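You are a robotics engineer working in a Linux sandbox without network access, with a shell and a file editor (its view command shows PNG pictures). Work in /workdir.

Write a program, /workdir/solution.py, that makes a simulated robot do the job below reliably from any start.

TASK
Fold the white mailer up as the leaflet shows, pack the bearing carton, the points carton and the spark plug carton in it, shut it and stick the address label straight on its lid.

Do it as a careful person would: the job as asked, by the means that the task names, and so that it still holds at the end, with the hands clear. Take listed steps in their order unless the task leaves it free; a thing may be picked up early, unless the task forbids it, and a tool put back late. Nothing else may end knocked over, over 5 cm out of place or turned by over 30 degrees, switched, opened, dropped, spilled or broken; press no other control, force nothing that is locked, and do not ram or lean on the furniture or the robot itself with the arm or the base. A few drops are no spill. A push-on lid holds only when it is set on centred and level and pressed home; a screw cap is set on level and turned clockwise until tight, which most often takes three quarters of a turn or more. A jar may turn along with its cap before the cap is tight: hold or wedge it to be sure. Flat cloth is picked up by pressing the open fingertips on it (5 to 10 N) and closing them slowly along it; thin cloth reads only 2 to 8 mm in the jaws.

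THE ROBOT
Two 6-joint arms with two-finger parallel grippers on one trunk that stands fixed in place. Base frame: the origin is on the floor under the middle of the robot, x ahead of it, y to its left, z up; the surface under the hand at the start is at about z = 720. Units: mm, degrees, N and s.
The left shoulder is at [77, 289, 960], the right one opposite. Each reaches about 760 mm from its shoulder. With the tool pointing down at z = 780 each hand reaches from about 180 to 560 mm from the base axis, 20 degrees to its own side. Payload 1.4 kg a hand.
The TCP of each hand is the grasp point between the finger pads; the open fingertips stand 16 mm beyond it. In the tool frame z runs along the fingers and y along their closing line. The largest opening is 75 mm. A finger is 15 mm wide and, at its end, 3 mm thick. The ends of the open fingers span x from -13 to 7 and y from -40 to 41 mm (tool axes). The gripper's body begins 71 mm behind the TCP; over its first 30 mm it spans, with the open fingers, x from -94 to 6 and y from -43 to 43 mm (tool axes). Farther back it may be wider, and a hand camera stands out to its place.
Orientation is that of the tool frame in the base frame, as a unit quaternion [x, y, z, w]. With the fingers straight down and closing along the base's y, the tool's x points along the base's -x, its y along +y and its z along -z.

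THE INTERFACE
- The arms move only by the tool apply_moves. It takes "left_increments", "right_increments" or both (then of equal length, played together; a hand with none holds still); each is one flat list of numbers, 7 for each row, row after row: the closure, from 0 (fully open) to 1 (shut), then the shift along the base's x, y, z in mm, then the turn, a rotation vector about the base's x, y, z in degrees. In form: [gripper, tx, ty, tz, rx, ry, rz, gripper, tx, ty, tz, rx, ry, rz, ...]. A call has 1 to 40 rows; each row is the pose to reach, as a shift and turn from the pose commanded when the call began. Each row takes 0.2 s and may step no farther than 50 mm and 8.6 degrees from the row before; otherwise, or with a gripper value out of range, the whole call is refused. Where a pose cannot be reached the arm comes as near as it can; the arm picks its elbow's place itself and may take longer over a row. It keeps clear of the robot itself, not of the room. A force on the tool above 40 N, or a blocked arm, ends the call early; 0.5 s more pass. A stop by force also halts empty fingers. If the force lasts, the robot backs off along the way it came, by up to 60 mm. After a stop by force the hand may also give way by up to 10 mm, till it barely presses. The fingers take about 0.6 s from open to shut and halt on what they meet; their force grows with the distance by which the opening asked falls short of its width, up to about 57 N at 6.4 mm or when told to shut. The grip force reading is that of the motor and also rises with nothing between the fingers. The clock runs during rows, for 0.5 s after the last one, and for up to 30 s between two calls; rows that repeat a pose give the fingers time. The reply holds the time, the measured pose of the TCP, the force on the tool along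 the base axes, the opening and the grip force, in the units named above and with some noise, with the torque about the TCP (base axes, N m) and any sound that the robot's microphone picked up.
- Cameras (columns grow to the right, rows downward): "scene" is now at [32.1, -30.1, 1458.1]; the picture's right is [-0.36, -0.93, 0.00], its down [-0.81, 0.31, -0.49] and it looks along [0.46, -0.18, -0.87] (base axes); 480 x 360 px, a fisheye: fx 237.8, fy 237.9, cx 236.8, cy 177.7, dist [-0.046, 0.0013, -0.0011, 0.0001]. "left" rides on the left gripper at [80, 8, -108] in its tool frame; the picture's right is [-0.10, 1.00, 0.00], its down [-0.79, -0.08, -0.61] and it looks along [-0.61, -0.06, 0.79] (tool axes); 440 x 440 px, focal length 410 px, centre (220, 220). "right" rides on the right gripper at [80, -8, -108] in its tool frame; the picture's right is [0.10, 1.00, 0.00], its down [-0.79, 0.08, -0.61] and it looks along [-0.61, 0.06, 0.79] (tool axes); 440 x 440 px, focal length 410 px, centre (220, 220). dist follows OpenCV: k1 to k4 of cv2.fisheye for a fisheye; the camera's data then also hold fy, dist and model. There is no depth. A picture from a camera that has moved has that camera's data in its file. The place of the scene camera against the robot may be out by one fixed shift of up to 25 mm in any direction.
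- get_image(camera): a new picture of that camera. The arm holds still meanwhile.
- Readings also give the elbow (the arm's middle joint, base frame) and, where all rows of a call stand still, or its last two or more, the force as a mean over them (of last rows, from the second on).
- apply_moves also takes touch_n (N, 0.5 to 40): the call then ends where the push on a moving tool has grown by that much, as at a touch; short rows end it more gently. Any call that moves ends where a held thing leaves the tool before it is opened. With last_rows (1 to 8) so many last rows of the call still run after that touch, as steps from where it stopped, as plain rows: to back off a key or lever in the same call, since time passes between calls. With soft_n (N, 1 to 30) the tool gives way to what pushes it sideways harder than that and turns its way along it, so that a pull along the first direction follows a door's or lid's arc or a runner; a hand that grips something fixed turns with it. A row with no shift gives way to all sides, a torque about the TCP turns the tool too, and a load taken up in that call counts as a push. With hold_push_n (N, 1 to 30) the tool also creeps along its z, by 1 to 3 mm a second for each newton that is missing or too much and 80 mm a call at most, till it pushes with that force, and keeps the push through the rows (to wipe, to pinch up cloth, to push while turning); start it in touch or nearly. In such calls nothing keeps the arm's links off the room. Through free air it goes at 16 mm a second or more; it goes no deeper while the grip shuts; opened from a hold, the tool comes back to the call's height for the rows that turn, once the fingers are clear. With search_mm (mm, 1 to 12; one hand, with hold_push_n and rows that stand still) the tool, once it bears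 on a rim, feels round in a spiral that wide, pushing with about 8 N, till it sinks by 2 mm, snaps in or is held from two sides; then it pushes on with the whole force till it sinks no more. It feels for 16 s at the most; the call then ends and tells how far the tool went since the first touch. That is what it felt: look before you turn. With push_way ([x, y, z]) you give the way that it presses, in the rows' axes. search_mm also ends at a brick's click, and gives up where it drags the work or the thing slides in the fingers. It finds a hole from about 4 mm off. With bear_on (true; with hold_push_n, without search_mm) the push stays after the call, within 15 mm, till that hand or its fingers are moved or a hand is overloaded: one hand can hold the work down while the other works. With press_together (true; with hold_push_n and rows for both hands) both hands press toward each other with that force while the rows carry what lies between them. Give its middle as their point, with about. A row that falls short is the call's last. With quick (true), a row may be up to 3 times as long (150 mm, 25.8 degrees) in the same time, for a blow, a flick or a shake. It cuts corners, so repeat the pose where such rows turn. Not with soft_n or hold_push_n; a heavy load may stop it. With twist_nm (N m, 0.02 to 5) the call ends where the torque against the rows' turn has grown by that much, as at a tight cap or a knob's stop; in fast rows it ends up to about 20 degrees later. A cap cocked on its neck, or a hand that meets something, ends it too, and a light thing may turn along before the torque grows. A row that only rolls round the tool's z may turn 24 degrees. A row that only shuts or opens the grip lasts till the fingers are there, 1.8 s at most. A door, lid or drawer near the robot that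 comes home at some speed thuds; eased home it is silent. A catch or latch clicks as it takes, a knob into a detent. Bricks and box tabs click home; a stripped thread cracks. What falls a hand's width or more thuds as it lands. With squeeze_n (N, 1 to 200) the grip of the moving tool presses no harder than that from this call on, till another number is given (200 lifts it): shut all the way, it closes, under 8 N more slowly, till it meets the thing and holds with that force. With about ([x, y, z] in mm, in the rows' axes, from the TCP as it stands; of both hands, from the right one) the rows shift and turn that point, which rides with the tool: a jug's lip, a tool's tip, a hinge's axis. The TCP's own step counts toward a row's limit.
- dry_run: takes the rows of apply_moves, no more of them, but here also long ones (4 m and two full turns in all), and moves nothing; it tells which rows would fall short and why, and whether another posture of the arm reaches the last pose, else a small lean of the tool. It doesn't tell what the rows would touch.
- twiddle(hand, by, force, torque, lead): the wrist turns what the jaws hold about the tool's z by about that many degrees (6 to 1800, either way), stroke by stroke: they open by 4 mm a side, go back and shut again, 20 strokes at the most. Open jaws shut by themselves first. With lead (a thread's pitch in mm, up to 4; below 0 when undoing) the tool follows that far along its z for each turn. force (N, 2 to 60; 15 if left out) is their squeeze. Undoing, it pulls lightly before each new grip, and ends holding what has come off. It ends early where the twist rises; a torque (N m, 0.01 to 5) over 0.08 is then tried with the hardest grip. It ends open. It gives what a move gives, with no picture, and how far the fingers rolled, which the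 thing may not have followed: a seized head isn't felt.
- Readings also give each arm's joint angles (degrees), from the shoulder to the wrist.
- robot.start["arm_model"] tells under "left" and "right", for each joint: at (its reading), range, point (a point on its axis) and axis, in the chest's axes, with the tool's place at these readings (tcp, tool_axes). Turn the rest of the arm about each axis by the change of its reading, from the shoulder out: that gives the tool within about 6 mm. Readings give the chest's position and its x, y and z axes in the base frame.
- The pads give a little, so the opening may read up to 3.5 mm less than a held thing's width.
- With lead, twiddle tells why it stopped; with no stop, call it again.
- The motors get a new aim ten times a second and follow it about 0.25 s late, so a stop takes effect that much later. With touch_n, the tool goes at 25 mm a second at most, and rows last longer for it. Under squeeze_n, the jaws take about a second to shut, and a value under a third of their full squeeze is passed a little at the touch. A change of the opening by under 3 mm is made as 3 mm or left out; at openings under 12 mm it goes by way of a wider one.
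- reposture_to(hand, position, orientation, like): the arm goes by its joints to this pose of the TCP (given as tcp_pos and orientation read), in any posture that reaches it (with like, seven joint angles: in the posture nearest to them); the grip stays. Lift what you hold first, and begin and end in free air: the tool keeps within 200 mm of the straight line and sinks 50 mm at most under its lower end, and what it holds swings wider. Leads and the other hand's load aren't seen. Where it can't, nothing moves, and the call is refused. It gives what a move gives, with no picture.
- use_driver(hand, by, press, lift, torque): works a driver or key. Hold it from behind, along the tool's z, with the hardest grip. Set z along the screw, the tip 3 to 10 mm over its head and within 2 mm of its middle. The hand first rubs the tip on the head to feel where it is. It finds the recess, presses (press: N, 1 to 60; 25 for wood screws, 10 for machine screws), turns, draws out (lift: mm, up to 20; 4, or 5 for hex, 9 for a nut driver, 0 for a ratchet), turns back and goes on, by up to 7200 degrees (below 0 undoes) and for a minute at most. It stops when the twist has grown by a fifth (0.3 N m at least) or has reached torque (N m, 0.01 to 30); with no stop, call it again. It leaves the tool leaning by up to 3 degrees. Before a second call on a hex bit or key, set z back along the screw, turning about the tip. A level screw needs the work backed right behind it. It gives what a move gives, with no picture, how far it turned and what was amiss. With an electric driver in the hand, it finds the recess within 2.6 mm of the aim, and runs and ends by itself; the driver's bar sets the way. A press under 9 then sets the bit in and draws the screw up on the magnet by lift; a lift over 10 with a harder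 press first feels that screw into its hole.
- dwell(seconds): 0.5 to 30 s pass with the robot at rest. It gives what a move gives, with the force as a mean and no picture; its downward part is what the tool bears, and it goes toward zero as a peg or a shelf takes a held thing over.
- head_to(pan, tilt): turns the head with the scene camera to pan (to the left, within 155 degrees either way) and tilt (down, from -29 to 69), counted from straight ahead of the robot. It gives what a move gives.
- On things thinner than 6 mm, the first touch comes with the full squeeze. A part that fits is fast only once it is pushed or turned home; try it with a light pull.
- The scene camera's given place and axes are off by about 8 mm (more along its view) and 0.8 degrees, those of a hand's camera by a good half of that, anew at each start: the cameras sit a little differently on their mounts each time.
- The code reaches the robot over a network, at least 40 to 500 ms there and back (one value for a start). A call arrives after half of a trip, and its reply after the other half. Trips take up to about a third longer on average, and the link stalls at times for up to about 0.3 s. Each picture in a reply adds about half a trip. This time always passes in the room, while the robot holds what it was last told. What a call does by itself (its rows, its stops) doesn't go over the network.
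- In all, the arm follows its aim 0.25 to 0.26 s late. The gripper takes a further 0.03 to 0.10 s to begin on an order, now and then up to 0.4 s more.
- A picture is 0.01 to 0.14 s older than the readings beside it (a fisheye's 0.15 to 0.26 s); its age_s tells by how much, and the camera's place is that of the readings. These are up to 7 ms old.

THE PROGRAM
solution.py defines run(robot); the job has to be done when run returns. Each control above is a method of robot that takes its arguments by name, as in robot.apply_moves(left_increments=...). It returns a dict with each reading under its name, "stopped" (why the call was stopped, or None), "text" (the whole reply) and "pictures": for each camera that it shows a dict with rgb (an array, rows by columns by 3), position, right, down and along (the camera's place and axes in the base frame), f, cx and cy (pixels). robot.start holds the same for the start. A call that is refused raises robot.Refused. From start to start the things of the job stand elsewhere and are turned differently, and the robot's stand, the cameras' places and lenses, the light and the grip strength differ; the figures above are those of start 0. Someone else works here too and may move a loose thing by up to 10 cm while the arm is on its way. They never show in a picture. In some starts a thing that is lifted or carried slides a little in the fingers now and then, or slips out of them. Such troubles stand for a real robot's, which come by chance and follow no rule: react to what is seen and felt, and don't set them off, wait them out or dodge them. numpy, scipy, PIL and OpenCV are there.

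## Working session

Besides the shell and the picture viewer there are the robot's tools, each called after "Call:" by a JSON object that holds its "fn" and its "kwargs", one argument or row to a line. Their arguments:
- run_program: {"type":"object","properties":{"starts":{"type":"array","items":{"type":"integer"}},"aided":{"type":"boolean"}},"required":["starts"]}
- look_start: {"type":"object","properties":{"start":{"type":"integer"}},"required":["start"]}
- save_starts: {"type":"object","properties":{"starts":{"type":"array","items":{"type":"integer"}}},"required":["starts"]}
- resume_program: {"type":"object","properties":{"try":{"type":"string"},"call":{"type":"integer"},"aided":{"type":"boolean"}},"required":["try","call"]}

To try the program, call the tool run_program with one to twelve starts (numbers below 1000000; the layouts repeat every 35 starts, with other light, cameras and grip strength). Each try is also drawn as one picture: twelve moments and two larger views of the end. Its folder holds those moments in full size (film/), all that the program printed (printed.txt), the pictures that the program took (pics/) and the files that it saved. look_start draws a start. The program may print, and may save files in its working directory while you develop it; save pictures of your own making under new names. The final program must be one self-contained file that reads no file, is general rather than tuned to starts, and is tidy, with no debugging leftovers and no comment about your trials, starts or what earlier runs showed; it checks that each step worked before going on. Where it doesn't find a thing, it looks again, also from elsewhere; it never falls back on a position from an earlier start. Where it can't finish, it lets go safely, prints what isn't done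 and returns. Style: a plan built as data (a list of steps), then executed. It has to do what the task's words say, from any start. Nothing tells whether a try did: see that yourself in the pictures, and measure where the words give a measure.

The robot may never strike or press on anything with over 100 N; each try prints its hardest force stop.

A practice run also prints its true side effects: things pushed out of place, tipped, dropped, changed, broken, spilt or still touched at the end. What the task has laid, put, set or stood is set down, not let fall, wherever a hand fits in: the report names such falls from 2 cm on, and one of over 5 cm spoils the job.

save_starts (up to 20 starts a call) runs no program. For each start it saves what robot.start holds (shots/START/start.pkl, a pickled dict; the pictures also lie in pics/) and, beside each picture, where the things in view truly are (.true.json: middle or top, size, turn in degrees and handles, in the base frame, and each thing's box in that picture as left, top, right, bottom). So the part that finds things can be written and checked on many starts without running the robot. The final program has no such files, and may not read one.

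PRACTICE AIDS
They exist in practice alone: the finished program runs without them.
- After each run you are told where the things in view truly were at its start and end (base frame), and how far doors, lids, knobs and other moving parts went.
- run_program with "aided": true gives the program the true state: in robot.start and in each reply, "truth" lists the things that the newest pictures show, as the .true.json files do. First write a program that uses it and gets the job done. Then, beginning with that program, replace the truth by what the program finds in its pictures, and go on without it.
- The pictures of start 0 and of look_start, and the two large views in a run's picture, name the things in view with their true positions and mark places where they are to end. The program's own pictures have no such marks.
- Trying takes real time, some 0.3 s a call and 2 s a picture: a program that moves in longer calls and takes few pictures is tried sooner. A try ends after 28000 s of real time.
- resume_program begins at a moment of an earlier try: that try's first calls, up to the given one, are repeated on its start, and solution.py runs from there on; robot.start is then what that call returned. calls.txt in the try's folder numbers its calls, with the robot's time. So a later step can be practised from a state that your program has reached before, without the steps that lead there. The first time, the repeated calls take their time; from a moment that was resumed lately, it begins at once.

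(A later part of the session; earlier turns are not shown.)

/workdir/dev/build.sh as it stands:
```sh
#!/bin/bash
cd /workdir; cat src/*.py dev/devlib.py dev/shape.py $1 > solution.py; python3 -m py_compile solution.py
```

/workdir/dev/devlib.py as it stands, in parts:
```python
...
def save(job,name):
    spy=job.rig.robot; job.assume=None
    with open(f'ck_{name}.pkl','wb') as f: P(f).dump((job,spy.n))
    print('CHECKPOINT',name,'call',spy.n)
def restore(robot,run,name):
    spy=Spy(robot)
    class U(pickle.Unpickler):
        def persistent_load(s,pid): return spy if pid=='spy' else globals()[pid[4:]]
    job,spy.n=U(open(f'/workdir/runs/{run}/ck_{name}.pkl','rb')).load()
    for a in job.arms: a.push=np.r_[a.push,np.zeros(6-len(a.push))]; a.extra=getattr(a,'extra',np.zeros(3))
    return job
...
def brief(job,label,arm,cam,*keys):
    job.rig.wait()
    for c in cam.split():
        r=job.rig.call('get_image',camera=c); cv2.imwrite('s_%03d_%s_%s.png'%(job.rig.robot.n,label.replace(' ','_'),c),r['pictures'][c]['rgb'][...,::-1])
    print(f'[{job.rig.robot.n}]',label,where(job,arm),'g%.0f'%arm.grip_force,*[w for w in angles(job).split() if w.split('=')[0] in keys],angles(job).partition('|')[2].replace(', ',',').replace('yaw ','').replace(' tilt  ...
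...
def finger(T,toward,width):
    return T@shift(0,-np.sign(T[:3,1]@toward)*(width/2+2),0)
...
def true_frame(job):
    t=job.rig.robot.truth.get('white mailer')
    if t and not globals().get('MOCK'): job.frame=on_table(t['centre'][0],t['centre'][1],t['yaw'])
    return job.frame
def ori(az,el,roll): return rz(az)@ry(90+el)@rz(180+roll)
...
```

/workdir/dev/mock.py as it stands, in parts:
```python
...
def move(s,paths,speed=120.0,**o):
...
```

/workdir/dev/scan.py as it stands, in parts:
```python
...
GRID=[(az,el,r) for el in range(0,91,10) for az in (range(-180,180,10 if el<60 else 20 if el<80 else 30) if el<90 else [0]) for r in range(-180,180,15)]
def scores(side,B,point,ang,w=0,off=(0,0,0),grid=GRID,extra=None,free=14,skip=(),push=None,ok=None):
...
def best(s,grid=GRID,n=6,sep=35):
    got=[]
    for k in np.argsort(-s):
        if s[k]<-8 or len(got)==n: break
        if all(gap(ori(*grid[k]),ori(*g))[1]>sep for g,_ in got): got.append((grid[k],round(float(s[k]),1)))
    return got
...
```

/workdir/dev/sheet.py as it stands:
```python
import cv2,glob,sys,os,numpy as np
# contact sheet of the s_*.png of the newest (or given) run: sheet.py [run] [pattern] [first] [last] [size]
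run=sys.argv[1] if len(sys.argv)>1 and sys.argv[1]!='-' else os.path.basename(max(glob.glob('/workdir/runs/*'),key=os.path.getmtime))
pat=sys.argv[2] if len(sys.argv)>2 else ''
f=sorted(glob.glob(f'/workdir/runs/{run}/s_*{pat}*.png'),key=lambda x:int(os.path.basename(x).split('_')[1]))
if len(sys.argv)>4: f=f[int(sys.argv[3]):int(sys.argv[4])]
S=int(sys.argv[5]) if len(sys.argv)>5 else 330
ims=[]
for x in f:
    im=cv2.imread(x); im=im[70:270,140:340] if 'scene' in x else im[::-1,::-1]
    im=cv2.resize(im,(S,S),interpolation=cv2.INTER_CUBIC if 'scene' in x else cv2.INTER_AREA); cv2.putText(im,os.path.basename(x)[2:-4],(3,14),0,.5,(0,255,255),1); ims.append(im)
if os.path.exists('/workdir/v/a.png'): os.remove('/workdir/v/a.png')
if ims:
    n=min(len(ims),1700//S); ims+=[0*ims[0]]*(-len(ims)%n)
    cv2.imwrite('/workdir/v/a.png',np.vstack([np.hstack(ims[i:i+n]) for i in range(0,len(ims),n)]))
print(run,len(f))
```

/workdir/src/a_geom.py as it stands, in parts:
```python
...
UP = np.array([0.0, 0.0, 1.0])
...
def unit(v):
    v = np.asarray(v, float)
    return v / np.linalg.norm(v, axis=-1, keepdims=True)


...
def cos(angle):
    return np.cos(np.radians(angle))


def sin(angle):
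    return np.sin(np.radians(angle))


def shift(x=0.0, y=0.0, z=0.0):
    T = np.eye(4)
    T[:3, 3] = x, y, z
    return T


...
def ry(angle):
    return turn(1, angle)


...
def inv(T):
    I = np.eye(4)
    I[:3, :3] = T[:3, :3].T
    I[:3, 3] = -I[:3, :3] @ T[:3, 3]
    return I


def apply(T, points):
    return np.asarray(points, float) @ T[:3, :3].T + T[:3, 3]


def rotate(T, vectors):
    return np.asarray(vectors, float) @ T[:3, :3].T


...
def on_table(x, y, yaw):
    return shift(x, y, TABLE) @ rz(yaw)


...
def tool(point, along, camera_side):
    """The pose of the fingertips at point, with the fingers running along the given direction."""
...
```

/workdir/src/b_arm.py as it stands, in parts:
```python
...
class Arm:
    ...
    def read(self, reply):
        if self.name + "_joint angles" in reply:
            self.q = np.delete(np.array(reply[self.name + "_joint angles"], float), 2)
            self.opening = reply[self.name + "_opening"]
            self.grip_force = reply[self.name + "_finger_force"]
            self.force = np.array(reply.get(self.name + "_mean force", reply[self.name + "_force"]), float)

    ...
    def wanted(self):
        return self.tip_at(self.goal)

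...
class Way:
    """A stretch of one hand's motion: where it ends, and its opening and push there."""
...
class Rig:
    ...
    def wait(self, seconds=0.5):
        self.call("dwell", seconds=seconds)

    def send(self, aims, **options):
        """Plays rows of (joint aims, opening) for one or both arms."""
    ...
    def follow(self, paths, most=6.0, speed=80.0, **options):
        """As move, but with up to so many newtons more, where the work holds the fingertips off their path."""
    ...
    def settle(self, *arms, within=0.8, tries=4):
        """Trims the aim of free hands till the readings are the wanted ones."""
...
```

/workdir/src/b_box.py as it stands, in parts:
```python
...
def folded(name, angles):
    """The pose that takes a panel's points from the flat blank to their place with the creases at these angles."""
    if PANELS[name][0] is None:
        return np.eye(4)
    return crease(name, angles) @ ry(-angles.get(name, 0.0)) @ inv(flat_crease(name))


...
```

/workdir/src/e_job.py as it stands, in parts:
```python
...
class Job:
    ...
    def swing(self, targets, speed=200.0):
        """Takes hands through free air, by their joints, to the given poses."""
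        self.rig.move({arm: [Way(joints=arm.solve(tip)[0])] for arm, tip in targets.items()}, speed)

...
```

Call:
{"fn": "resume_program", "kwargs": {
  "try": "041_start18",
  "call": 203,
  "aided": true
}}

```text
start 18: the program ran to its end; ended at 447 s after 37 calls; force stops 0; side effects: none; picture: runs/042_start18/film.png
truly, at the start (base frame, mm): white mailer middle [434.0, 31.0, 721.0], turned -88.0 degrees; bearing carton middle [612.0, 225.0, 729.0], turned 66.0 degrees; white mailer inside top [438.0, 31.0, 723.0], turned -88.0 degrees; points carton middle [446.0, -271.0, 730.0], turned -70.0 degrees; spark plug carton middle [565.0, 334.0, 732.0], turned -166.0 degrees; address label middle [598.0, -321.0, 795.0], turned -72.0 degrees; white mailer right front ear middle [347.0, -100.0, 721.0], turned to -0.0 degrees (shut 90.0, open 0.0); white mailer front wall middle [342.0, 28.0, 721.0], turned to 0.0 degrees (shut 90.0, open 0.0); white mailer right outer wall middle [438.0, -103.0, 721.0], turned to 0.0 degrees (shut 90.0, open 0.0); white mailer right wall top middle [439.0, -137.0, 721.0], turned to 0.0 degrees (shut 90.0, open 0.0); white mailer right inner wall middle [440.0, -171.0, 721.0], turned to 0.0 degrees (shut 90.0, open 0.0); white mailer left front ear middle [339.0, 155.0, 721.0], turned to -0.0 degrees (shut 90.0, open 0.0); white mailer right back ear middle [529.0, -94.0, 721.0], turned to 0.0 degrees (shut 90.0, open 0.0); white mailer left inner wall middle [428.0, 232.0, 721.0], turned to 0.0 degrees (shut 90.0, open 0.0); white mailer back wall middle [526.0, 33.0, 721.0], turned to -0.0 degrees (shut 90.0, open 0.0); white mailer left outer wall middle [430.0, 164.0, 721.0], turned to 0.0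 degrees (shut 90.0, open 0.0)
truly, at the end (base frame, mm): white mailer middle [456.0, 31.0, 721.0], turned -78.0 degrees; bearing carton middle [394.0, 445.0, 729.0], turned 40.0 degrees; white mailer inside top [460.0, 32.0, 723.0], turned -78.0 degrees; points carton middle [446.0, -271.0, 730.0], turned -70.0 degrees; address label middle [598.0, -321.0, 795.0], turned -72.0 degrees; white mailer left lid wing middle [511.0, 160.0, 842.0], turned to 2.1 degrees (shut 90.0, open 0.0); white mailer right front ear middle [417.0, -107.0, 750.0], turned to -1.0 degrees (shut 90.0, open 0.0); white mailer left back ear middle [495.0, 169.0, 750.0], turned to -1.4 degrees (shut 90.0, open 0.0); white mailer left wall top middle [422.0, 196.0, 722.0], turned to 0.0 degrees (shut 90.0, open 0.0); white mailer left inner wall middle [415.0, 228.0, 722.0], turned to 0.0 degrees (shut 90.0, open 0.0); white mailer left outer wall middle [429.0, 162.0, 722.0], turned to 0.6 degrees (shut 90.0, open 0.0); white mailer lid middle [535.0, 48.0, 841.0], turned to 0.4 degrees (shut 90.0, open 0.0); white mailer left front ear middle [365.0, 143.0, 750.0], turned to -1.0 degrees (shut 90.0, open 0.0); white mailer tuck flap middle [548.0, 50.0, 927.0], turned to 0.1 degrees (shut 90.0, open 0.0); white mailer right wall top middle [490.0, -133.0, 722.0], turned to 0.0 degrees (shut 90.0, open 0.0); white mailer right outer wall middle [483.0, -100.0, 722.0], turned to 0.1 degrees (shut 90.0, open 0.0)
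truly, parts that move: white mailer right front ear turns from 90 (shut) to 0 (open) degrees: -0 at the start, -1 to -0 on the way, -1 at the end; white mailer front wall turns from 90 (shut) to 0 (open) degrees: 0 at the start, 0 to 82.6 on the way, 82.4 at the end; white mailer right outer wall turns from 90 (shut) to 0 (open) degrees: 0 at the start, 0 to 0.1 on the way, 0.1 at the end; white mailer right wall top turns from 90 (shut) to 0 (open) degrees: 0 at the start, 0 to 0 on the way, 0 at the end; white mailer right inner wall turns from 90 (shut) to 0 (open) degrees: 0 at the start, 0 to 0 on the way, 0 at the end; white mailer left front ear turns from 90 (shut) to 0 (open) degrees: -0 at the start, -1 to -0 on the way, -1 at the end; white mailer right back ear turns from 90 (shut) to 0 (open) degrees: 0 at the start, 0 to 0 on the way, 0 at the end; white mailer left inner wall turns from 90 (shut) to 0 (open) degrees: 0 at the start, 0 to 0 on the way, 0 at the end
[207] pinch l [-87.5 119.3 109.3] F[-1.2  1.   0.5] w3 g29 bW=59 fW=83 Llidwing=18 lid=4  [430,32,721] -87
[212] 80 l [-85.3  73.3 128.5] F[-0.   3.8  5.4] w3 g28 bW=79 fW=83 Llidwing=13 lid=7  [430,32,721] -87
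[217] 100 l [-86.4  28.  128.5] F[ 1.2 -0.7 12.6] w3 g28 bW=98 fW=83 Llidwing=4 lid=9  [430,32,721] -87
CHECKPOINT 100 call 217
[220] alone l [-86.4  28.2 129.1] F[ 0.6 -0.5 12.3] w3 g28 bW=98 Llidwing=4 lid=9  [430,32,722] -87
[225] 120 l [-87.6 -13.9 110. ] F[-0.8 -2.6  8.3] w3 g29 Llidwing=-10 lid=5  [429,33,721] -88
[230] 138 l [-91.6 -31.1  80.4] F[-1.1 -2.5  7.5] w3 g28 fW=82 Llidwing=-15 lid=8  [443,37,721] -86
fW=82 LbE=-7 LfE=-1 LinW=0 Llidwing=-15 LoutW=0 LWtop=0 lid=7 RfE=-1 Rlidwing=0 | [443, 37, 721] yaw -86 tilt 0
[234] back l [-92.   74.1 125.9] F[ 0.1 -1.8  1.5] w3 g28 bW=91 Llidwing=7 lid=0  [458,29,723] -82 tilt 1
[240] end l [-158.7   53.4  145.8] F[ 0.5  0.1 -1.6] w26 r [177.3 -71.8 131.3] F[-0.6  0.8 -0.4] w73 | LbE=-1 LfE=-1 LinW=0 Llidwing=2 LoutW=1 LWtop=0 lid=0 RfE=-1 RoutW=0 tuck=0 | [456, 31, 721] yaw -78 tilt 0
CHECKPOINT FB call 240
```

```bash
cd /workdir; cat > /tmp/s1.py <<'E'
exec(open('/workdir/dev/scan.py').read())
B=on_table(425,20,-90)
G=[g for g in GRID if -60<=g[0]<=90 and 30<=g[1]<=70]
base={'front':83,'back':85}
allS=[]
for name,sy in (('left front ear',-1),('left back ear',1)):
  S=[]
  for a in (-5,45,90,135):
    A=dict(base); A[name]=a
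    if sy>0: A['left front ear']=80
    T=folded(name,A); p=apply(T,(-143,sy*98,-6))
    S.append(scores(1,B,p,A,grid=G,free=20)); print(name,a,p,best(S[-1],G,3))
  print(best(np.min(S,0),G,4,20)); allS+=S
print('both',best(np.min(allS,0),G,4,20))
E
python3 /tmp/s1.py
```

```text
left front ear -5 [-142.2  -77.    36.3] [((90, 50, -105), 10.5), ((40, 50, 150), 10.3), ((40, 50, 105), 10.3)]
left front ear 45 [-135.6  -40.8   40.7] [((20, 40, 60), 17.2), ((30, 40, 105), 15.4), ((10, 40, 165), 14.6)]
left front ear 90 [-107.2  -23.1   42.9] [((-20, 50, 0), 19.0), ((20, 40, 120), 18.2), ((10, 40, 75), 17.0)]
left front ear 135 [-74.5 -30.4  42. ] [((10, 40, 60), 13.1), ((0, 30, 165), 12.4), ((-10, 50, 0), 12.3)]
[((20, 30, 105), 9.8), ((0, 50, 15), 9.2), ((0, 40, 165), 9.1), ((20, 30, 75), 9.0)]
left back ear -5 [-142.2   75.8   36.8] [((-20, 60, -15), 9.9), ((60, 30, 120), 9.4), ((-20, 70, 30), 9.3)]
left back ear 45 [-135.6   39.5   40. ] [((0, 40, 60), 16.2), ((-10, 50, 15), 14.4), ((10, 30, -165), 12.5)]
left back ear 90 [-107.2   21.6   41.5] [((30, 40, 75), 19.2), ((20, 40, -165), 17.1), ((40, 30, 120), 16.2)]
left back ear 135 [-74.5  29.   40.9] [((80, 40, -165), 17.1), ((50, 50, -150), 15.3), ((60, 60, -105), 13.3)]
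[((40, 50, 60), 5.9), ((50, 30, 150), 5.9), ((10, 30, -150), 5.9), ((20, 30, -165), 5.3)]
both [((10, 30, -150), 5.1), ((30, 40, 60), 3.8), ((20, 30, -165), 3.3), ((30, 50, 30), 1.0)]
```

```bash
cd /workdir; cat >> dev/devlib.py <<'E'
def mirror(T,side): return T if side>0 else np.diag([-1.,1,1,1])@T@np.diag([1.,-1,1,1])
def hold_floor(job,arm,x,w=50,y=-8,force=19):
    rig,B=job.rig,job.frame; T=lambda z,dy=0:B@tool((x,y+dy,z),(0,sin(43),-cos(43)),(0,-1,0))
    job.swing({arm:T(95,-25)}); rig.move({arm:[Way(T(55,0),width=w),T(14,8)]}); rig.settle(arm); rig.move({arm:[T(5),Way(push=rotate(B,(0,.29*force,-force)))]},40)
    return lambda:rig.move({arm:[Way(push=(0,0,0)),T(55,0),T(110,-45)]})
E
cat > dev/x.py <<'E'
def run(robot):
    job=restore(robot,'042_start18','100')
    rig,L,R=job.rig,job.left,job.right
    B=rig.frame=job.frame; K=('bW','lid','Llidwing','fW')
    hold=lambda z,y=-12:B@tool((-5,y,z),(0,sin(43),-cos(43)),(0,-1,0))
    def A(a): return {'front':70,'back':a,'left wing':np.interp(a,(0,45,90,125),(28,22,10,-12)),'lid':np.interp(a,(0,15,45,60),(0,11,11,7))}
    def S(a,x,y,z,el,sk,w):
        Lid=folded('lid',A(a)); al=rotate(Lid,(cos(sk)*cos(el),sin(sk),-cos(sk)*sin(el))); n=rotate(Lid,(sin(el),0,cos(el)))
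        side=np.cross(n,al); side*=-np.sign(side@Lid[:3,1])
        return Way(B@finger(tool(apply(Lid,(x,y,z)),al,side),-n,w-3),width=w)
    def Q(a,f=1,el=None):
        return Way(S(a,-90,184,-1,A(a)['left wing'] if el is None else el,-22,3).tip,0,rotate(B,(0,np.interp(a,(100,120,138),(-1,-1,-.5)),-np.interp(a,(100,120,138),(11,9,7))))*f,loose=UP)
    rig.move({R:[Way(push=(0,0,0)),hold(15,-10),hold(70,-50),B@shift(180,-20,60)@inv(B)@hold(70,-50)]})
    rig.follow({L:[Q(a) for a in np.linspace(100,138,7)[1:]]},most=2); rig.wait(10); brief(job,'138',L,'scene',*K)
    rig.move({L:[Q(a,f,el) for a,f,el in ((125,.8,-8),(110,.6,-4),(95,.5,-2),(80,.4,0))]},60); brief(job,'back',L,'',*K)
    rig.move({L:[Way(push=(0,0,0))]}); rig.send({L:[(L.aim,26)]},squeeze_n=200);  rig.move({L:[L.wanted@shift(z=-75)]},60); brief(job,'free',L,'scene',*K)
    B=rig.frame=true_frame(job); base={'front':83,'back':83}; job.assume=base
    release=hold_floor(job,R,30); save(job,'FB')
    W=L; K=('LfE','LbE','bW','fW'); TOUCH.update(['left front ear','left back ear'])
    for name,sy,az in (('left front ear',-1,(20,20)),('left back ear',1,(0,35))):
        def E(a,out=0):
            p=apply(folded(name,{**base,name:a}),(-142,sy*95,-6)); return B@shift(*p)@ori(np.interp(a,(0,135),az),42,65)@shift(z=-out)
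        job.assume=base
        rig.move({W:[Way(E(-14,70),width=0),E(-14)]})
        job.assume=lambda s:{**base,name:s*135}
        rig.follow({W:[E(a) for a in range(0,136,15)]},most=3); rig.wait(8); brief(job,name[5:],W,'left',*K)
        job.assume={**base,name:80}
        rig.move({W:[Way(E(a),push=(0,0,0)) for a in (110,85,65)]+[E(65,70)]}); base[name]=80; brief(job,'off',W,'scene',*K)
    save(job,'ears')
E
dev/build.sh dev/x.py; python3 dev/mock.py
```

```text
-- 138
-- back
-- free
  m8 line 18: [r front:plate@82 -0]
  m9 line 24: [r front:plate@82 -0] [l left front ear:f2@20 4]
  m10 line 26: [r front:plate@82 -0]
-- front ear
  m11 line 28: [r front:plate@82 -0]
-- off
  m12 line 24: [r front:plate@82 -0]
  m13 line 26: [r front:plate@82 -0] [l left front ear:f1@51 5]
-- back ear
  m14 line 28: [l left front ear:f1@42 6] [l left back ear:f1@23 -1] [r front:plate@82 -0]
-- off
```

Call:
{"fn": "resume_program", "kwargs": {
  "try": "042_start18",
  "call": 217,
  "aided": true
}}

```text
start 18: the program ran to its end; ended at 519 s after 57 calls; force stops 0; side effects: pk mailer is still touched; picture: runs/043_start18/film.png
truly, at the start (base frame, mm): white mailer middle [434.0, 31.0, 721.0], turned -88.0 degrees; bearing carton middle [612.0, 225.0, 729.0], turned 66.0 degrees; white mailer inside top [438.0, 31.0, 723.0], turned -88.0 degrees; points carton middle [446.0, -271.0, 730.0], turned -70.0 degrees; spark plug carton middle [565.0, 334.0, 732.0], turned -166.0 degrees; address label middle [598.0, -321.0, 795.0], turned -72.0 degrees; white mailer right front ear middle [347.0, -100.0, 721.0], turned to -0.0 degrees (shut 90.0, open 0.0); white mailer front wall middle [342.0, 28.0, 721.0], turned to 0.0 degrees (shut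 90.0, open 0.0); white mailer right outer wall middle [438.0, -103.0, 721.0], turned to 0.0 degrees (shut 90.0, open 0.0); white mailer right wall top middle [439.0, -137.0, 721.0], turned to 0.0 degrees (shut 90.0, open 0.0); white mailer right inner wall middle [440.0, -171.0, 721.0], turned to 0.0 degrees (shut 90.0, open 0.0); white mailer left front ear middle [339.0, 155.0, 721.0], turned to -0.0 degrees (shut 90.0, open 0.0); white mailer right back ear middle [529.0, -94.0, 721.0], turned to 0.0 degrees (shut 90.0, open 0.0); white mailer left inner wall middle [428.0, 232.0, 721.0], turned to 0.0 degrees (shut 90.0, open 0.0); white mailer back wall middle [526.0, 33.0, 721.0], turned to -0.0 degrees (shut 90.0, open 0.0); white mailer left outer wall middle [430.0, 164.0, 721.0], turned to 0.0 degrees (shut 90.0, open 0.0)
truly, at the end (base frame, mm): white mailer middle [443.0, 32.0, 721.0], turned -87.0 degrees; bearing carton middle [394.0, 445.0, 729.0], turned 40.0 degrees; spark plug carton middle [565.0, 334.0, 732.0], turned -166.0 degrees; address label middle [598.0, -321.0, 795.0], turned -72.0 degrees; white mailer front wall middle [374.0, 28.0, 751.0], turned to 75.5 degrees (shut 90.0, open 0.0); white mailer back wall middle [513.0, 35.0, 751.0], turned to 73.6 degrees (shut 90.0, open 0.0); white mailer left inner wall middle [432.0, 232.0, 723.0], turned to -0.0 degrees (shut 90.0, open 0.0); white mailer left wall top middle [434.0, 199.0, 722.0], turned to -0.0 degrees (shut 90.0, open 0.0); white mailer left outer wall middle [436.0, 165.0, 722.0], turned to 0.6 degrees (shut 90.0, open 0.0); white mailer left back ear middle [482.0, 142.0, 757.0], turned to 71.6 degrees (shut 90.0, open 0.0); white mailer left front ear middle [394.0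, 137.0, 756.0], turned to 73.5 degrees (shut 90.0, open 0.0); white mailer left lid wing middle [531.0, 151.0, 839.0], turned to 1.3 degrees (shut 90.0, open 0.0); white mailer right back ear middle [519.0, -92.0, 749.0], turned to -1.3 degrees (shut 90.0, open 0.0); white mailer lid middle [538.0, 36.0, 838.0], turned to 0.6 degrees (shut 90.0, open 0.0); white mailer right lid wing middle [544.0, -78.0, 839.0], turned to 0.0 degrees (shut 90.0, open 0.0); white mailer right inner wall middle [453.0, -169.0, 722.0], turned to 0.0 degrees (shut 90.0, open 0.0)
truly, parts that move: white mailer right front ear turns from 90 (shut) to 0 (open) degrees: -0 at the start, -1 to -0 on the way, -1 at the end; white mailer front wall turns from 90 (shut) to 0 (open) degrees: 0 at the start, 0 to 84.4 on the way, 75.5 at the end; white mailer right outer wall turns from 90 (shut) to 0 (open) degrees: 0 at the start, 0 to 0.1 on the way, 0 at the end; white mailer right wall top turns from 90 (shut) to 0 (open) degrees: 0 at the start, 0 to 0 on the way, 0 at the end; white mailer right inner wall turns from 90 (shut) to 0 (open) degrees: 0 at the start, 0 to 0 on the way, 0 at the end; white mailer left front ear turns from 90 (shut) to 0 (open) degrees: -0 at the start, -1 to 125.3 on the way, 73.5 at the end; white mailer right back ear turns from 90 (shut) to 0 (open) degrees: 0 at the start, -1.3 to 0 on the way, -1.3 at the end; white mailer left inner wall turns from 90 (shut) to 0 (open) degrees: 0 at the start, 0 to 0 on the way, -0 at the end
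[227] 138 l [-87.9 -38.9  79.6] F[-1.3 -1.9  8.1] w3 g29 bW=141 fW=82 Llidwing=-11 lid=6  [435,32,721] -88
[229] back l [-86.8  76.8 127.7] F[ 1.1 -1.5  5.3] w3 g28 bW=87 Llidwing=1 lid=1  [443,31,722] -88 tilt 1
[234] free l [-159.7   75.9  151.2] F[ 1.3 -2.6  0.5] w26 g0 Llidwing=1 lid=1  [442,31,721] -87
CHECKPOINT FB call 240
[254] front ear l [-74.5 -30.   38.9] F[-0.8  1.8 -1.2] w0 g42 bW=82 fW=76 LbE=-1 LfE=125  [442,31,721] -87
[257] off l [-173.   -52.8   83.4] F[ 0.5  0.5 -0.9] w0 g42 bW=82 fW=76 LbE=-1 LfE=74  [442,32,721] -87
[271] back ear l [-74.7  32.7  42.2] F[-0.9  0.4 -0.5] w0 g42 bW=74 fW=76 LbE=122 LfE=74  [442,32,721] -87
[274] off l [-176.3    9.2   79.3] F[ 0.1  0.6 -1.1] w0 g42 bW=74 fW=76 LbE=72 LfE=74  [443,32,721] -87
CHECKPOINT ears call 274
```

```bash
cd /workdir; python3 dev/sheet.py - '' 0 15 280
```

```text
043_start18 6
```

View /workdir/v/a.png

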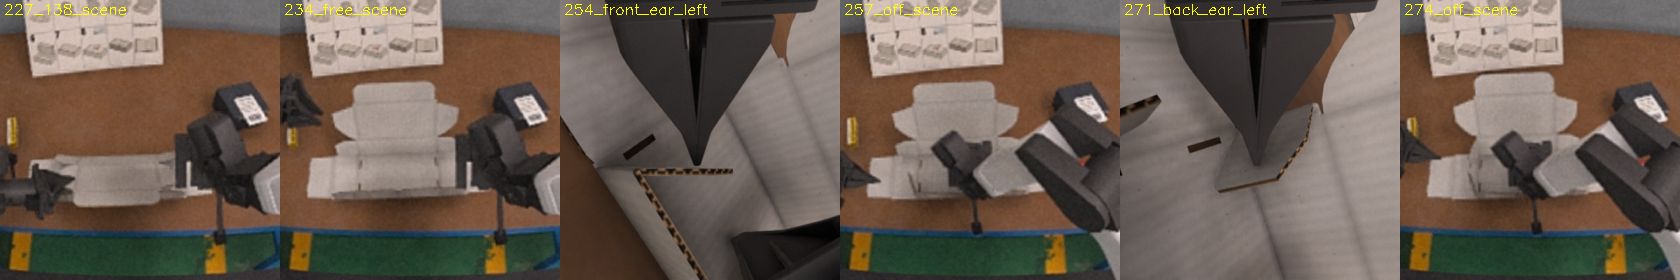

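```bash
cd /workdir; cp dev/x.py dev/back2_ears.py; cat > dev/x.py <<'E'
def run(robot):
    job=restore(robot,'043_start18','ears')
    rig,L,R=job.rig,job.left,job.right
    B=rig.frame=job.frame; K=('LoutW','LWtop','LinW','LfE','LbE','bW','fW'); W=L
    base={'front':78,'back':78,'left front ear':75,'left back ear':75}; TOUCH.update(['left inner','left outer','left top'])
    def A(f,p): return {**base,'left outer':f,'left top':p/2,'left inner':p/2,'left front ear':max(75,f),'left back ear':max(75,f)}
    def jaw(p,tilt,lean=0): return B@tool(p,(sin(tilt)*cos(lean),sin(lean),-cos(tilt)*cos(lean)),(0,-1,0))
    at=lambda f,p,x,z:apply(folded('left inner',A(f,p)),(x,0,z))
    X=B[:3,0]; job.assume=A(0,0)
    def Lf(f,out=0,up=0,push=0):
        p=at(f,f/3 if f<15 else 5,-231.8-out,0.5); radial=rotate(B,unit(p-[-103,0,0]))
        return Way(finger(jaw(p+[0,0,up],8),-X,27),30,-push*radial+rotate(B@ry(f),(0,0,.4*push*min(f/12,1))),loose=radial*(push>0))
    rig.move({W:[Lf(0,7,70),Lf(0,7,8)]}); rig.settle(W)
    rig.move({W:[Lf(0,7),Way(push=(0,0,-2)),Lf(0,0).tip,Way(push=4.5*X-1.5*UP)]},25); brief(job,'edge',W,'left',*K)
    rig.follow({W:[Lf(f,push=4.5) for f in (2,5,10,16,23,30,37,44)]},most=3,speed=50); rig.wait(5); brief(job,'44',W,'left',*K)
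    rig.move({W:[Lf(30,2,push=1),Lf(22,12)]},60); brief(job,'set',W,'left',*K)
    def St(f,p,r=48,out=0,w=0,tilt=None,F=0):
        tilt=np.interp(f+p,(15,90,180),(45,30,5)) if tilt is None else tilt
        n=rotate(B@folded('left inner',A(f,p)),UP); T=jaw(at(f,p,-171-r,-2-out),tilt,np.interp(f+p,(40,120),(0,24)))
        return Way(T@shift(0,-np.sign(T[:3,1]@X)*w/2,0),w,F*n)
    job.assume=A(20,0)
    rig.move({W:[St(8,0,85),St(8,0,48)]},80)
    job.assume=lambda s:A(20+70*s,10)
    rig.follow({W:[St(f,10,F=1.8) for f in range(15,91,10)]},most=4); brief(job,'up',W,'left',*K); save(job,'up')
    job.assume=lambda s:A(90,10+90*s)
    rig.follow({W:[St(90,p,45,w=np.interp(p,(20,90),(0,56)),F=4) for p in range(15,101,10)]},most=5); brief(job,'over',W,'left scene',*K); save(job,'over')
    job.assume=lambda s:A(90,100+80*s)
    rig.follow({W:[St(90,p,r,w=w,tilt=t,F=F) for p,r,w,t,F in ((110,42,54,12,4),(120,41,48,12,4),(130,40,40,10,3),(140,40,33,8,2.5))]},most=5); brief(job,'140',W,'left',*K)
    rig.follow({W:[Way(jaw((x,0,z),t,24),w,(0,0,-f)) for x,z,t,w,f in ((-93,27,5,26,2),(-96,24,3,20,2),(-98,22,0,15,2))]},most=5); brief(job,'165',W,'left',*K)
    rig.move({W:[Way(jaw((-100,0,22),0,24),push=(0,0,-2))]}); rig.send({W:[(W.aim,0)]},squeeze_n=30); rig.wait(2); brief(job,'squeezed',W,'left',*K)
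    rig.move({W:[Way(push=(0,0,0))]}); rig.send({W:[(W.aim,30)]},squeeze_n=200); brief(job,'opened',W,'left',*K)
    rig.move({W:[W.wanted@shift(z=-70)]}); brief(job,'end',W,'left scene',*K); save(job,'side')
E
dev/build.sh dev/x.py; python3 dev/mock.py | sed 's/\[r front:plate@82 -*[0-9]\]//'
```

```text
  m1 line 13: [r front:plate@85 4]
  m2 line 14: [r front:plate@85 4]
-- edge
  m3 line 15: [r front:plate@85 4]
-- 44
  m4 line 16: [r front:plate@85 4]
-- set
  m5 line 22: [r front:plate@85 4] [l left inner:f2@28 6]
  m6 line 24: [r front:plate@85 4]
-- up
  m7 line 26: true 0 f2/f1 [r front:plate@85 4]
-- over
  m8 line 28: true 1 f2/f1 [r front:plate@85 4] [l left front ear:f1@16 2] [l left back ear:f1@-0 3] [l left top:f1@30 1]
-- 140
  m9 line 29: true 15 plate/f1 [l left front ear:f1@23 4] [l left back ear:f1@23 4] [l left top:f1@29 1] [r front:plate@85 4] [l left outer:f1@21 1]
-- 165
  m10 line 30: true 17 plate/f1 [l left front ear:f2@11 6] [l left back ear:f2@23 6] [l left outer:f1@21 3] [l left top:f2@29 3] [r front:plate@85 4]
-- squeezed
  m11 line 31: true 17 plate/f1 [l left front ear:f2@23 -1] [l left back ear:f1@23 -1] [l left top:f1@29 -1] [r front:plate@85 4]
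-- opened
  m12 line 32: true 18 plate/f1 [r front:plate@85 4]
-- end
```

```bash
cd /workdir; python3 - <<'E'
s=open('dev/x.py').read()
s=s.replace("    X=B[:3,0]; job.assume=A(0,0)\n","""    X=B[:3,0]; job.assume=A(0,0)
    T=lambda z:B@tool((58,0,z),(0,sin(43),-cos(43)),(0,-1,0))
    rig.move({R:[Way(push=(0,0,0)),shift(0,0,10)@R.wanted,Way(T(15),36)]}); rig.move({R:[T(5),Way(push=rotate(B,(0,5.5,-19)))]},40)
""")
open('dev/x.py','w').write(s)
E
dev/build.sh dev/x.py; python3 dev/mock.py | grep -E "true|cmd|UNR|ROOM"
```

```text
(no output)
```

Call:
{"fn": "resume_program", "kwargs": {
  "try": "043_start18",
  "call": 274,
  "aided": true
}}

```text
start 18: the program ran to its end; ended at 614 s after 75 calls; force stops 0; side effects: pk mailer is still touched; pk mailer left inner is still touched; picture: runs/044_start18/film.png
truly, at the start (base frame, mm): white mailer middle [434.0, 31.0, 721.0], turned -88.0 degrees; bearing carton middle [612.0, 225.0, 729.0], turned 66.0 degrees; white mailer inside top [438.0, 31.0, 723.0], turned -88.0 degrees; points carton middle [446.0, -271.0, 730.0], turned -70.0 degrees; spark plug carton middle [565.0, 334.0, 732.0], turned -166.0 degrees; address label middle [598.0, -321.0, 795.0], turned -72.0 degrees; white mailer right front ear middle [347.0, -100.0, 721.0], turned to -0.0 degrees (shut 90.0, open 0.0); white mailer front wall middle [342.0, 28.0, 721.0], turned to 0.0 degrees (shut 90.0, open 0.0); white mailer right outer wall middle [438.0, -103.0, 721.0], turned to 0.0 degrees (shut 90.0, open 0.0); white mailer right wall top middle [439.0, -137.0, 721.0], turned to 0.0 degrees (shut 90.0, open 0.0); white mailer right inner wall middle [440.0, -171.0, 721.0], turned to 0.0 degrees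 (shut 90.0, open 0.0); white mailer left front ear middle [339.0, 155.0, 721.0], turned to -0.0 degrees (shut 90.0, open 0.0); white mailer right back ear middle [529.0, -94.0, 721.0], turned to 0.0 degrees (shut 90.0, open 0.0); white mailer left inner wall middle [428.0, 232.0, 721.0], turned to 0.0 degrees (shut 90.0, open 0.0); white mailer back wall middle [526.0, 33.0, 721.0], turned to -0.0 degrees (shut 90.0, open 0.0); white mailer left outer wall middle [430.0, 164.0, 721.0], turned to 0.0 degrees (shut 90.0, open 0.0)
truly, at the end (base frame, mm): white mailer middle [444.0, 31.0, 721.0], turned -87.0 degrees; bearing carton middle [394.0, 445.0, 729.0], turned 40.0 degrees; white mailer inside top [448.0, 31.0, 723.0], turned -87.0 degrees; white mailer left inner wall middle [438.0, 142.0, 791.0], turned to 72.0 degrees (shut 90.0, open 0.0); white mailer left wall top middle [436.0, 169.0, 775.0], turned to 26.9 degrees (shut 90.0, open 0.0); white mailer left front ear middle [398.0, 133.0, 755.0], turned to 80.2 degrees (shut 90.0, open 0.0); white mailer front wall middle [377.0, 27.0, 751.0], turned to 79.5 degrees (shut 90.0, open 0.0); white mailer left outer wall middle [437.0, 151.0, 747.0], turned to 55.4 degrees (shut 90.0, open 0.0); white mailer right outer wall middle [451.0, -103.0, 722.0], turned to 0.0 degrees (shut 90.0, open 0.0); white mailer back wall middle [511.0, 34.0, 752.0], turned to 79.5 degrees (shut 90.0, open 0.0); white mailer right front ear middle [384.0, -100.0, 750.0], turned to -1.0 degrees (shut 90.0, open 0.0); white mailer right back ear middle [518.0, -93.0, 750.0], turned to -1.3 degrees (shut 90.0, open 0.0); white mailer left lid wing middle [520.0, 150.0, 842.0], turned to 1.3 degrees (shut 90.0, open 0.0);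 white mailer lid middle [527.0, 35.0, 841.0], turned to 0.6 degrees (shut 90.0, open 0.0); white mailer right inner wall middle [455.0, -170.0, 722.0], turned to -0.0 degrees (shut 90.0, open 0.0); white mailer right lid wing middle [533.0, -79.0, 842.0], turned to 0.0 degrees (shut 90.0, open 0.0)
truly, parts that move: white mailer right front ear turns from 90 (shut) to 0 (open) degrees: -0 at the start, -1 to -0 on the way, -1 at the end; white mailer front wall turns from 90 (shut) to 0 (open) degrees: 0 at the start, 0 to 84.4 on the way, 79.5 at the end; white mailer right outer wall turns from 90 (shut) to 0 (open) degrees: 0 at the start, 0 to 0.1 on the way, 0 at the end; white mailer right wall top turns from 90 (shut) to 0 (open) degrees: 0 at the start, 0 to 0 on the way, 0 at the end; white mailer right inner wall turns from 90 (shut) to 0 (open) degrees: 0 at the start, 0 to 0 on the way, -0 at the end; white mailer left front ear turns from 90 (shut) to 0 (open) degrees: -0 at the start, -1 to 125.3 on the way, 80.2 at the end; white mailer right back ear turns from 90 (shut) to 0 (open) degrees: 0 at the start, -1.3 to 0 on the way, -1.3 at the end; white mailer left inner wall turns from 90 (shut) to 0 (open) degrees: 0 at the start, 0 to 114.6 on the way, 72 at the end
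[288] edge l [-210.2    1.2    2.8] F[-3.2 -2.2  3.9] w30 g0 bW=74 fW=76 LbE=72 LinW=0 LoutW=0 LWtop=0  [443,31,721] -87
[299] 44 l [-168.9   -0.8   90.6] F[-2.2  0.4 -0.4] w30 g1 bW=74 fW=76 LbE=72 LfE=74 LinW=11 LoutW=34 LWtop=12  [443,31,721] -87
[302] set l [-216.    -2.2   61.8] F[ 0.5 -0.3  0.7] w30 g0 bW=74 fW=76 LbE=72 LfE=74 LinW=0 LoutW=14 LWtop=0  [443,31,721] -87
[313] up l [-109.9   -1.4  115. ] F[-0.6  1.8 -0.2] w0 g43 bW=72 fW=75 LbE=86 LinW=6 LoutW=80 LWtop=7  [443,31,721] -87
CHECKPOINT up call 313
[325] over l [-82.4   1.8  65.6] F[-0.6 -1.7  4.5] w56 g0 bW=72 fW=75 LfE=95 LinW=46 LoutW=90 LWtop=49  [444,31,721] -87
CHECKPOINT over call 325
[331] 140 l [-78.7   4.7  46. ] F[-0.7 -3.2 11.7] w35 g20 bW=74 fW=75 LfE=89 LinW=107 LoutW=89 LWtop=23  [444,31,721] -87
[336] 165 l [-82.7   4.8  43.5] F[-1.6 -6.5 20. ] w28 g47 bW=76 fW=76 LfE=89 LinW=112 LoutW=89 LWtop=28  [444,31,721] -87
[341] squeezed l [-87.4   5.1  42.8] F[ 0.  -2.9 11.3] w21 g25 bW=79 fW=79 LfE=89 LinW=114 LoutW=90 LWtop=38  [444,31,721] -87
[345] opened l [-87.9   5.8  39.5] F[ 1.3 -0.9  2.5] w30 g1 bW=80 fW=80 LfE=89 LinW=108 LoutW=89 LWtop=40  [444,31,721] -87
[349] end l [-100.9  -27.6   85.1] F[0.6 1.6 0. ] w30 g0 bW=80 fW=80 LfE=80 LinW=72 LoutW=55 LWtop=27  [444,31,721] -87
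CHECKPOINT side call 349
```

```bash
cd /workdir; python3 dev/sheet.py - '' 0 15 280; head -3 runs/044*/printed.txt
```

```text
044_start18 12
[288] edge l [-210.2    1.2    2.8] F[-3.2 -2.2  3.9] w30 g0 bW=74 fW=76 LbE=72 LinW=0 LoutW=0 LWtop=0  [443,31,721] -87
[299] 44 l [-168.9   -0.8   90.6] F[-2.2  0.4 -0.4] w30 g1 bW=74 fW=76 LbE=72 LfE=74 LinW=11 LoutW=34 LWtop=12  [443,31,721] -87
[302] set l [-216.    -2.2   61.8] F[ 0.5 -0.3  0.7] w30 g0 bW=74 fW=76 LbE=72 LfE=74 LinW=0 LoutW=14 LWtop=0  [443,31,721] -87
```

View /workdir/v/a.png

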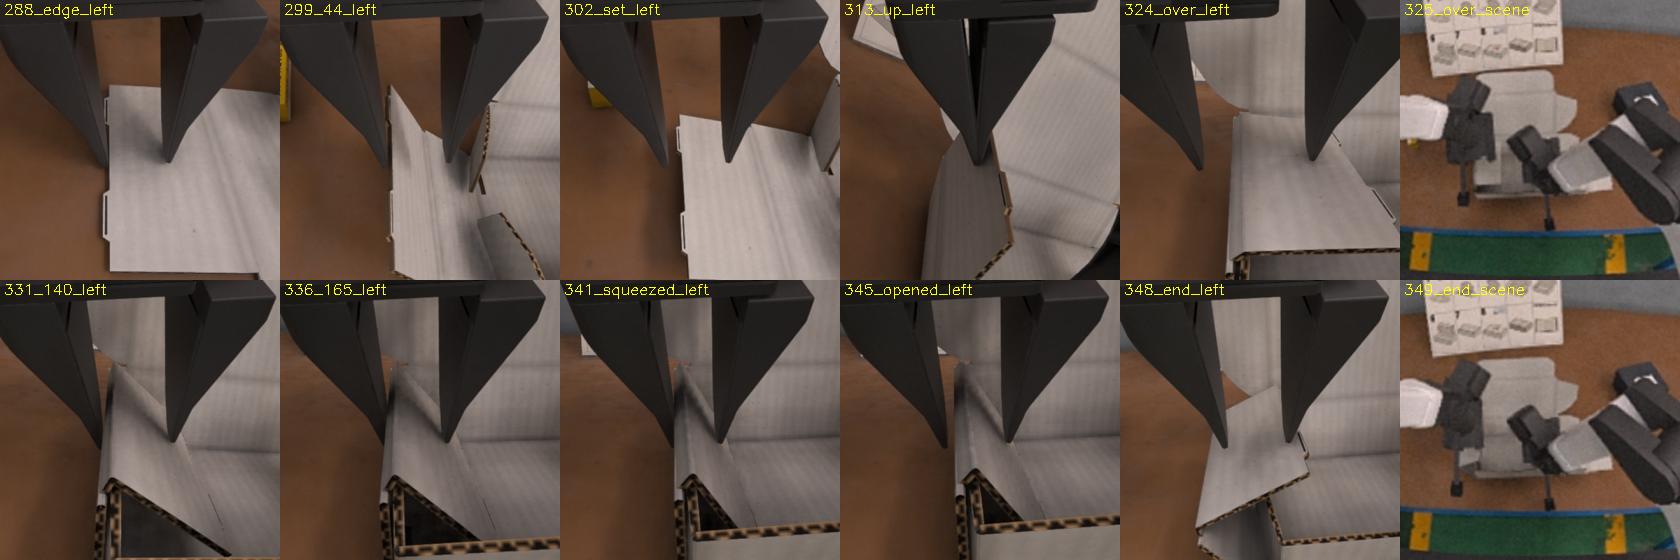

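```bash
cd /workdir; ls; ls src dev runs | head -120; cat dev/build.sh; wc -l src/*.py dev/*.py
```

```text
__pycache__
dev
pics
runs
shots
solution.py
src
start0
v
dev:
back1.py
back2_ears.py
build.sh
cam.py
devlib.py
fit0.py
kfit.py
kin.py
mock.py
plans.py
scan.py
shape.py
sheet.py
x.py
x0.py
x1.py
x2.py
x3.py

runs:
002_start1
004_start19
005_start19
006_start18
006_start25
007_start18
008_start18
009_start18
010_start18
011_start18
012_start18
013_start18
014_start18
015_start18
016_start18
017_start18
018_start18
019_start18
020_start18
021_start18
022_start18
023_start18
024_start18
025_start18
026_start18
027_start18
028_start18
029_start18
030_start18
031_start18
032_start18
033_start18
034_start18
035_start18
036_start18
037_start18
038_start18
039_start18
040_start18
041_start18
042_start18
043_start18
044_start18

src:
a_geom.py
b_arm.py
b_box.py
c_see.py
d_cal.py
e_job.py
#!/bin/bash
cd /workdir; cat src/*.py dev/devlib.py dev/shape.py $1 > solution.py; python3 -m py_compile solution.py
  123 src/a_geom.py
  262 src/b_arm.py
   54 src/b_box.py
  157 src/c_see.py
   73 src/d_cal.py
   77 src/e_job.py
   40 dev/back1.py
   29 dev/back2_ears.py
   17 dev/cam.py
  109 dev/devlib.py
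   71 dev/fit0.py
   12 dev/kfit.py
   40 dev/kin.py
   65 dev/mock.py
   19 dev/plans.py
   51 dev/scan.py
   54 dev/shape.py
   16 dev/sheet.py
   34 dev/x.py
   34 dev/x0.py
   22 dev/x1.py
   38 dev/x2.py
   26 dev/x3.py
 1423 total
```

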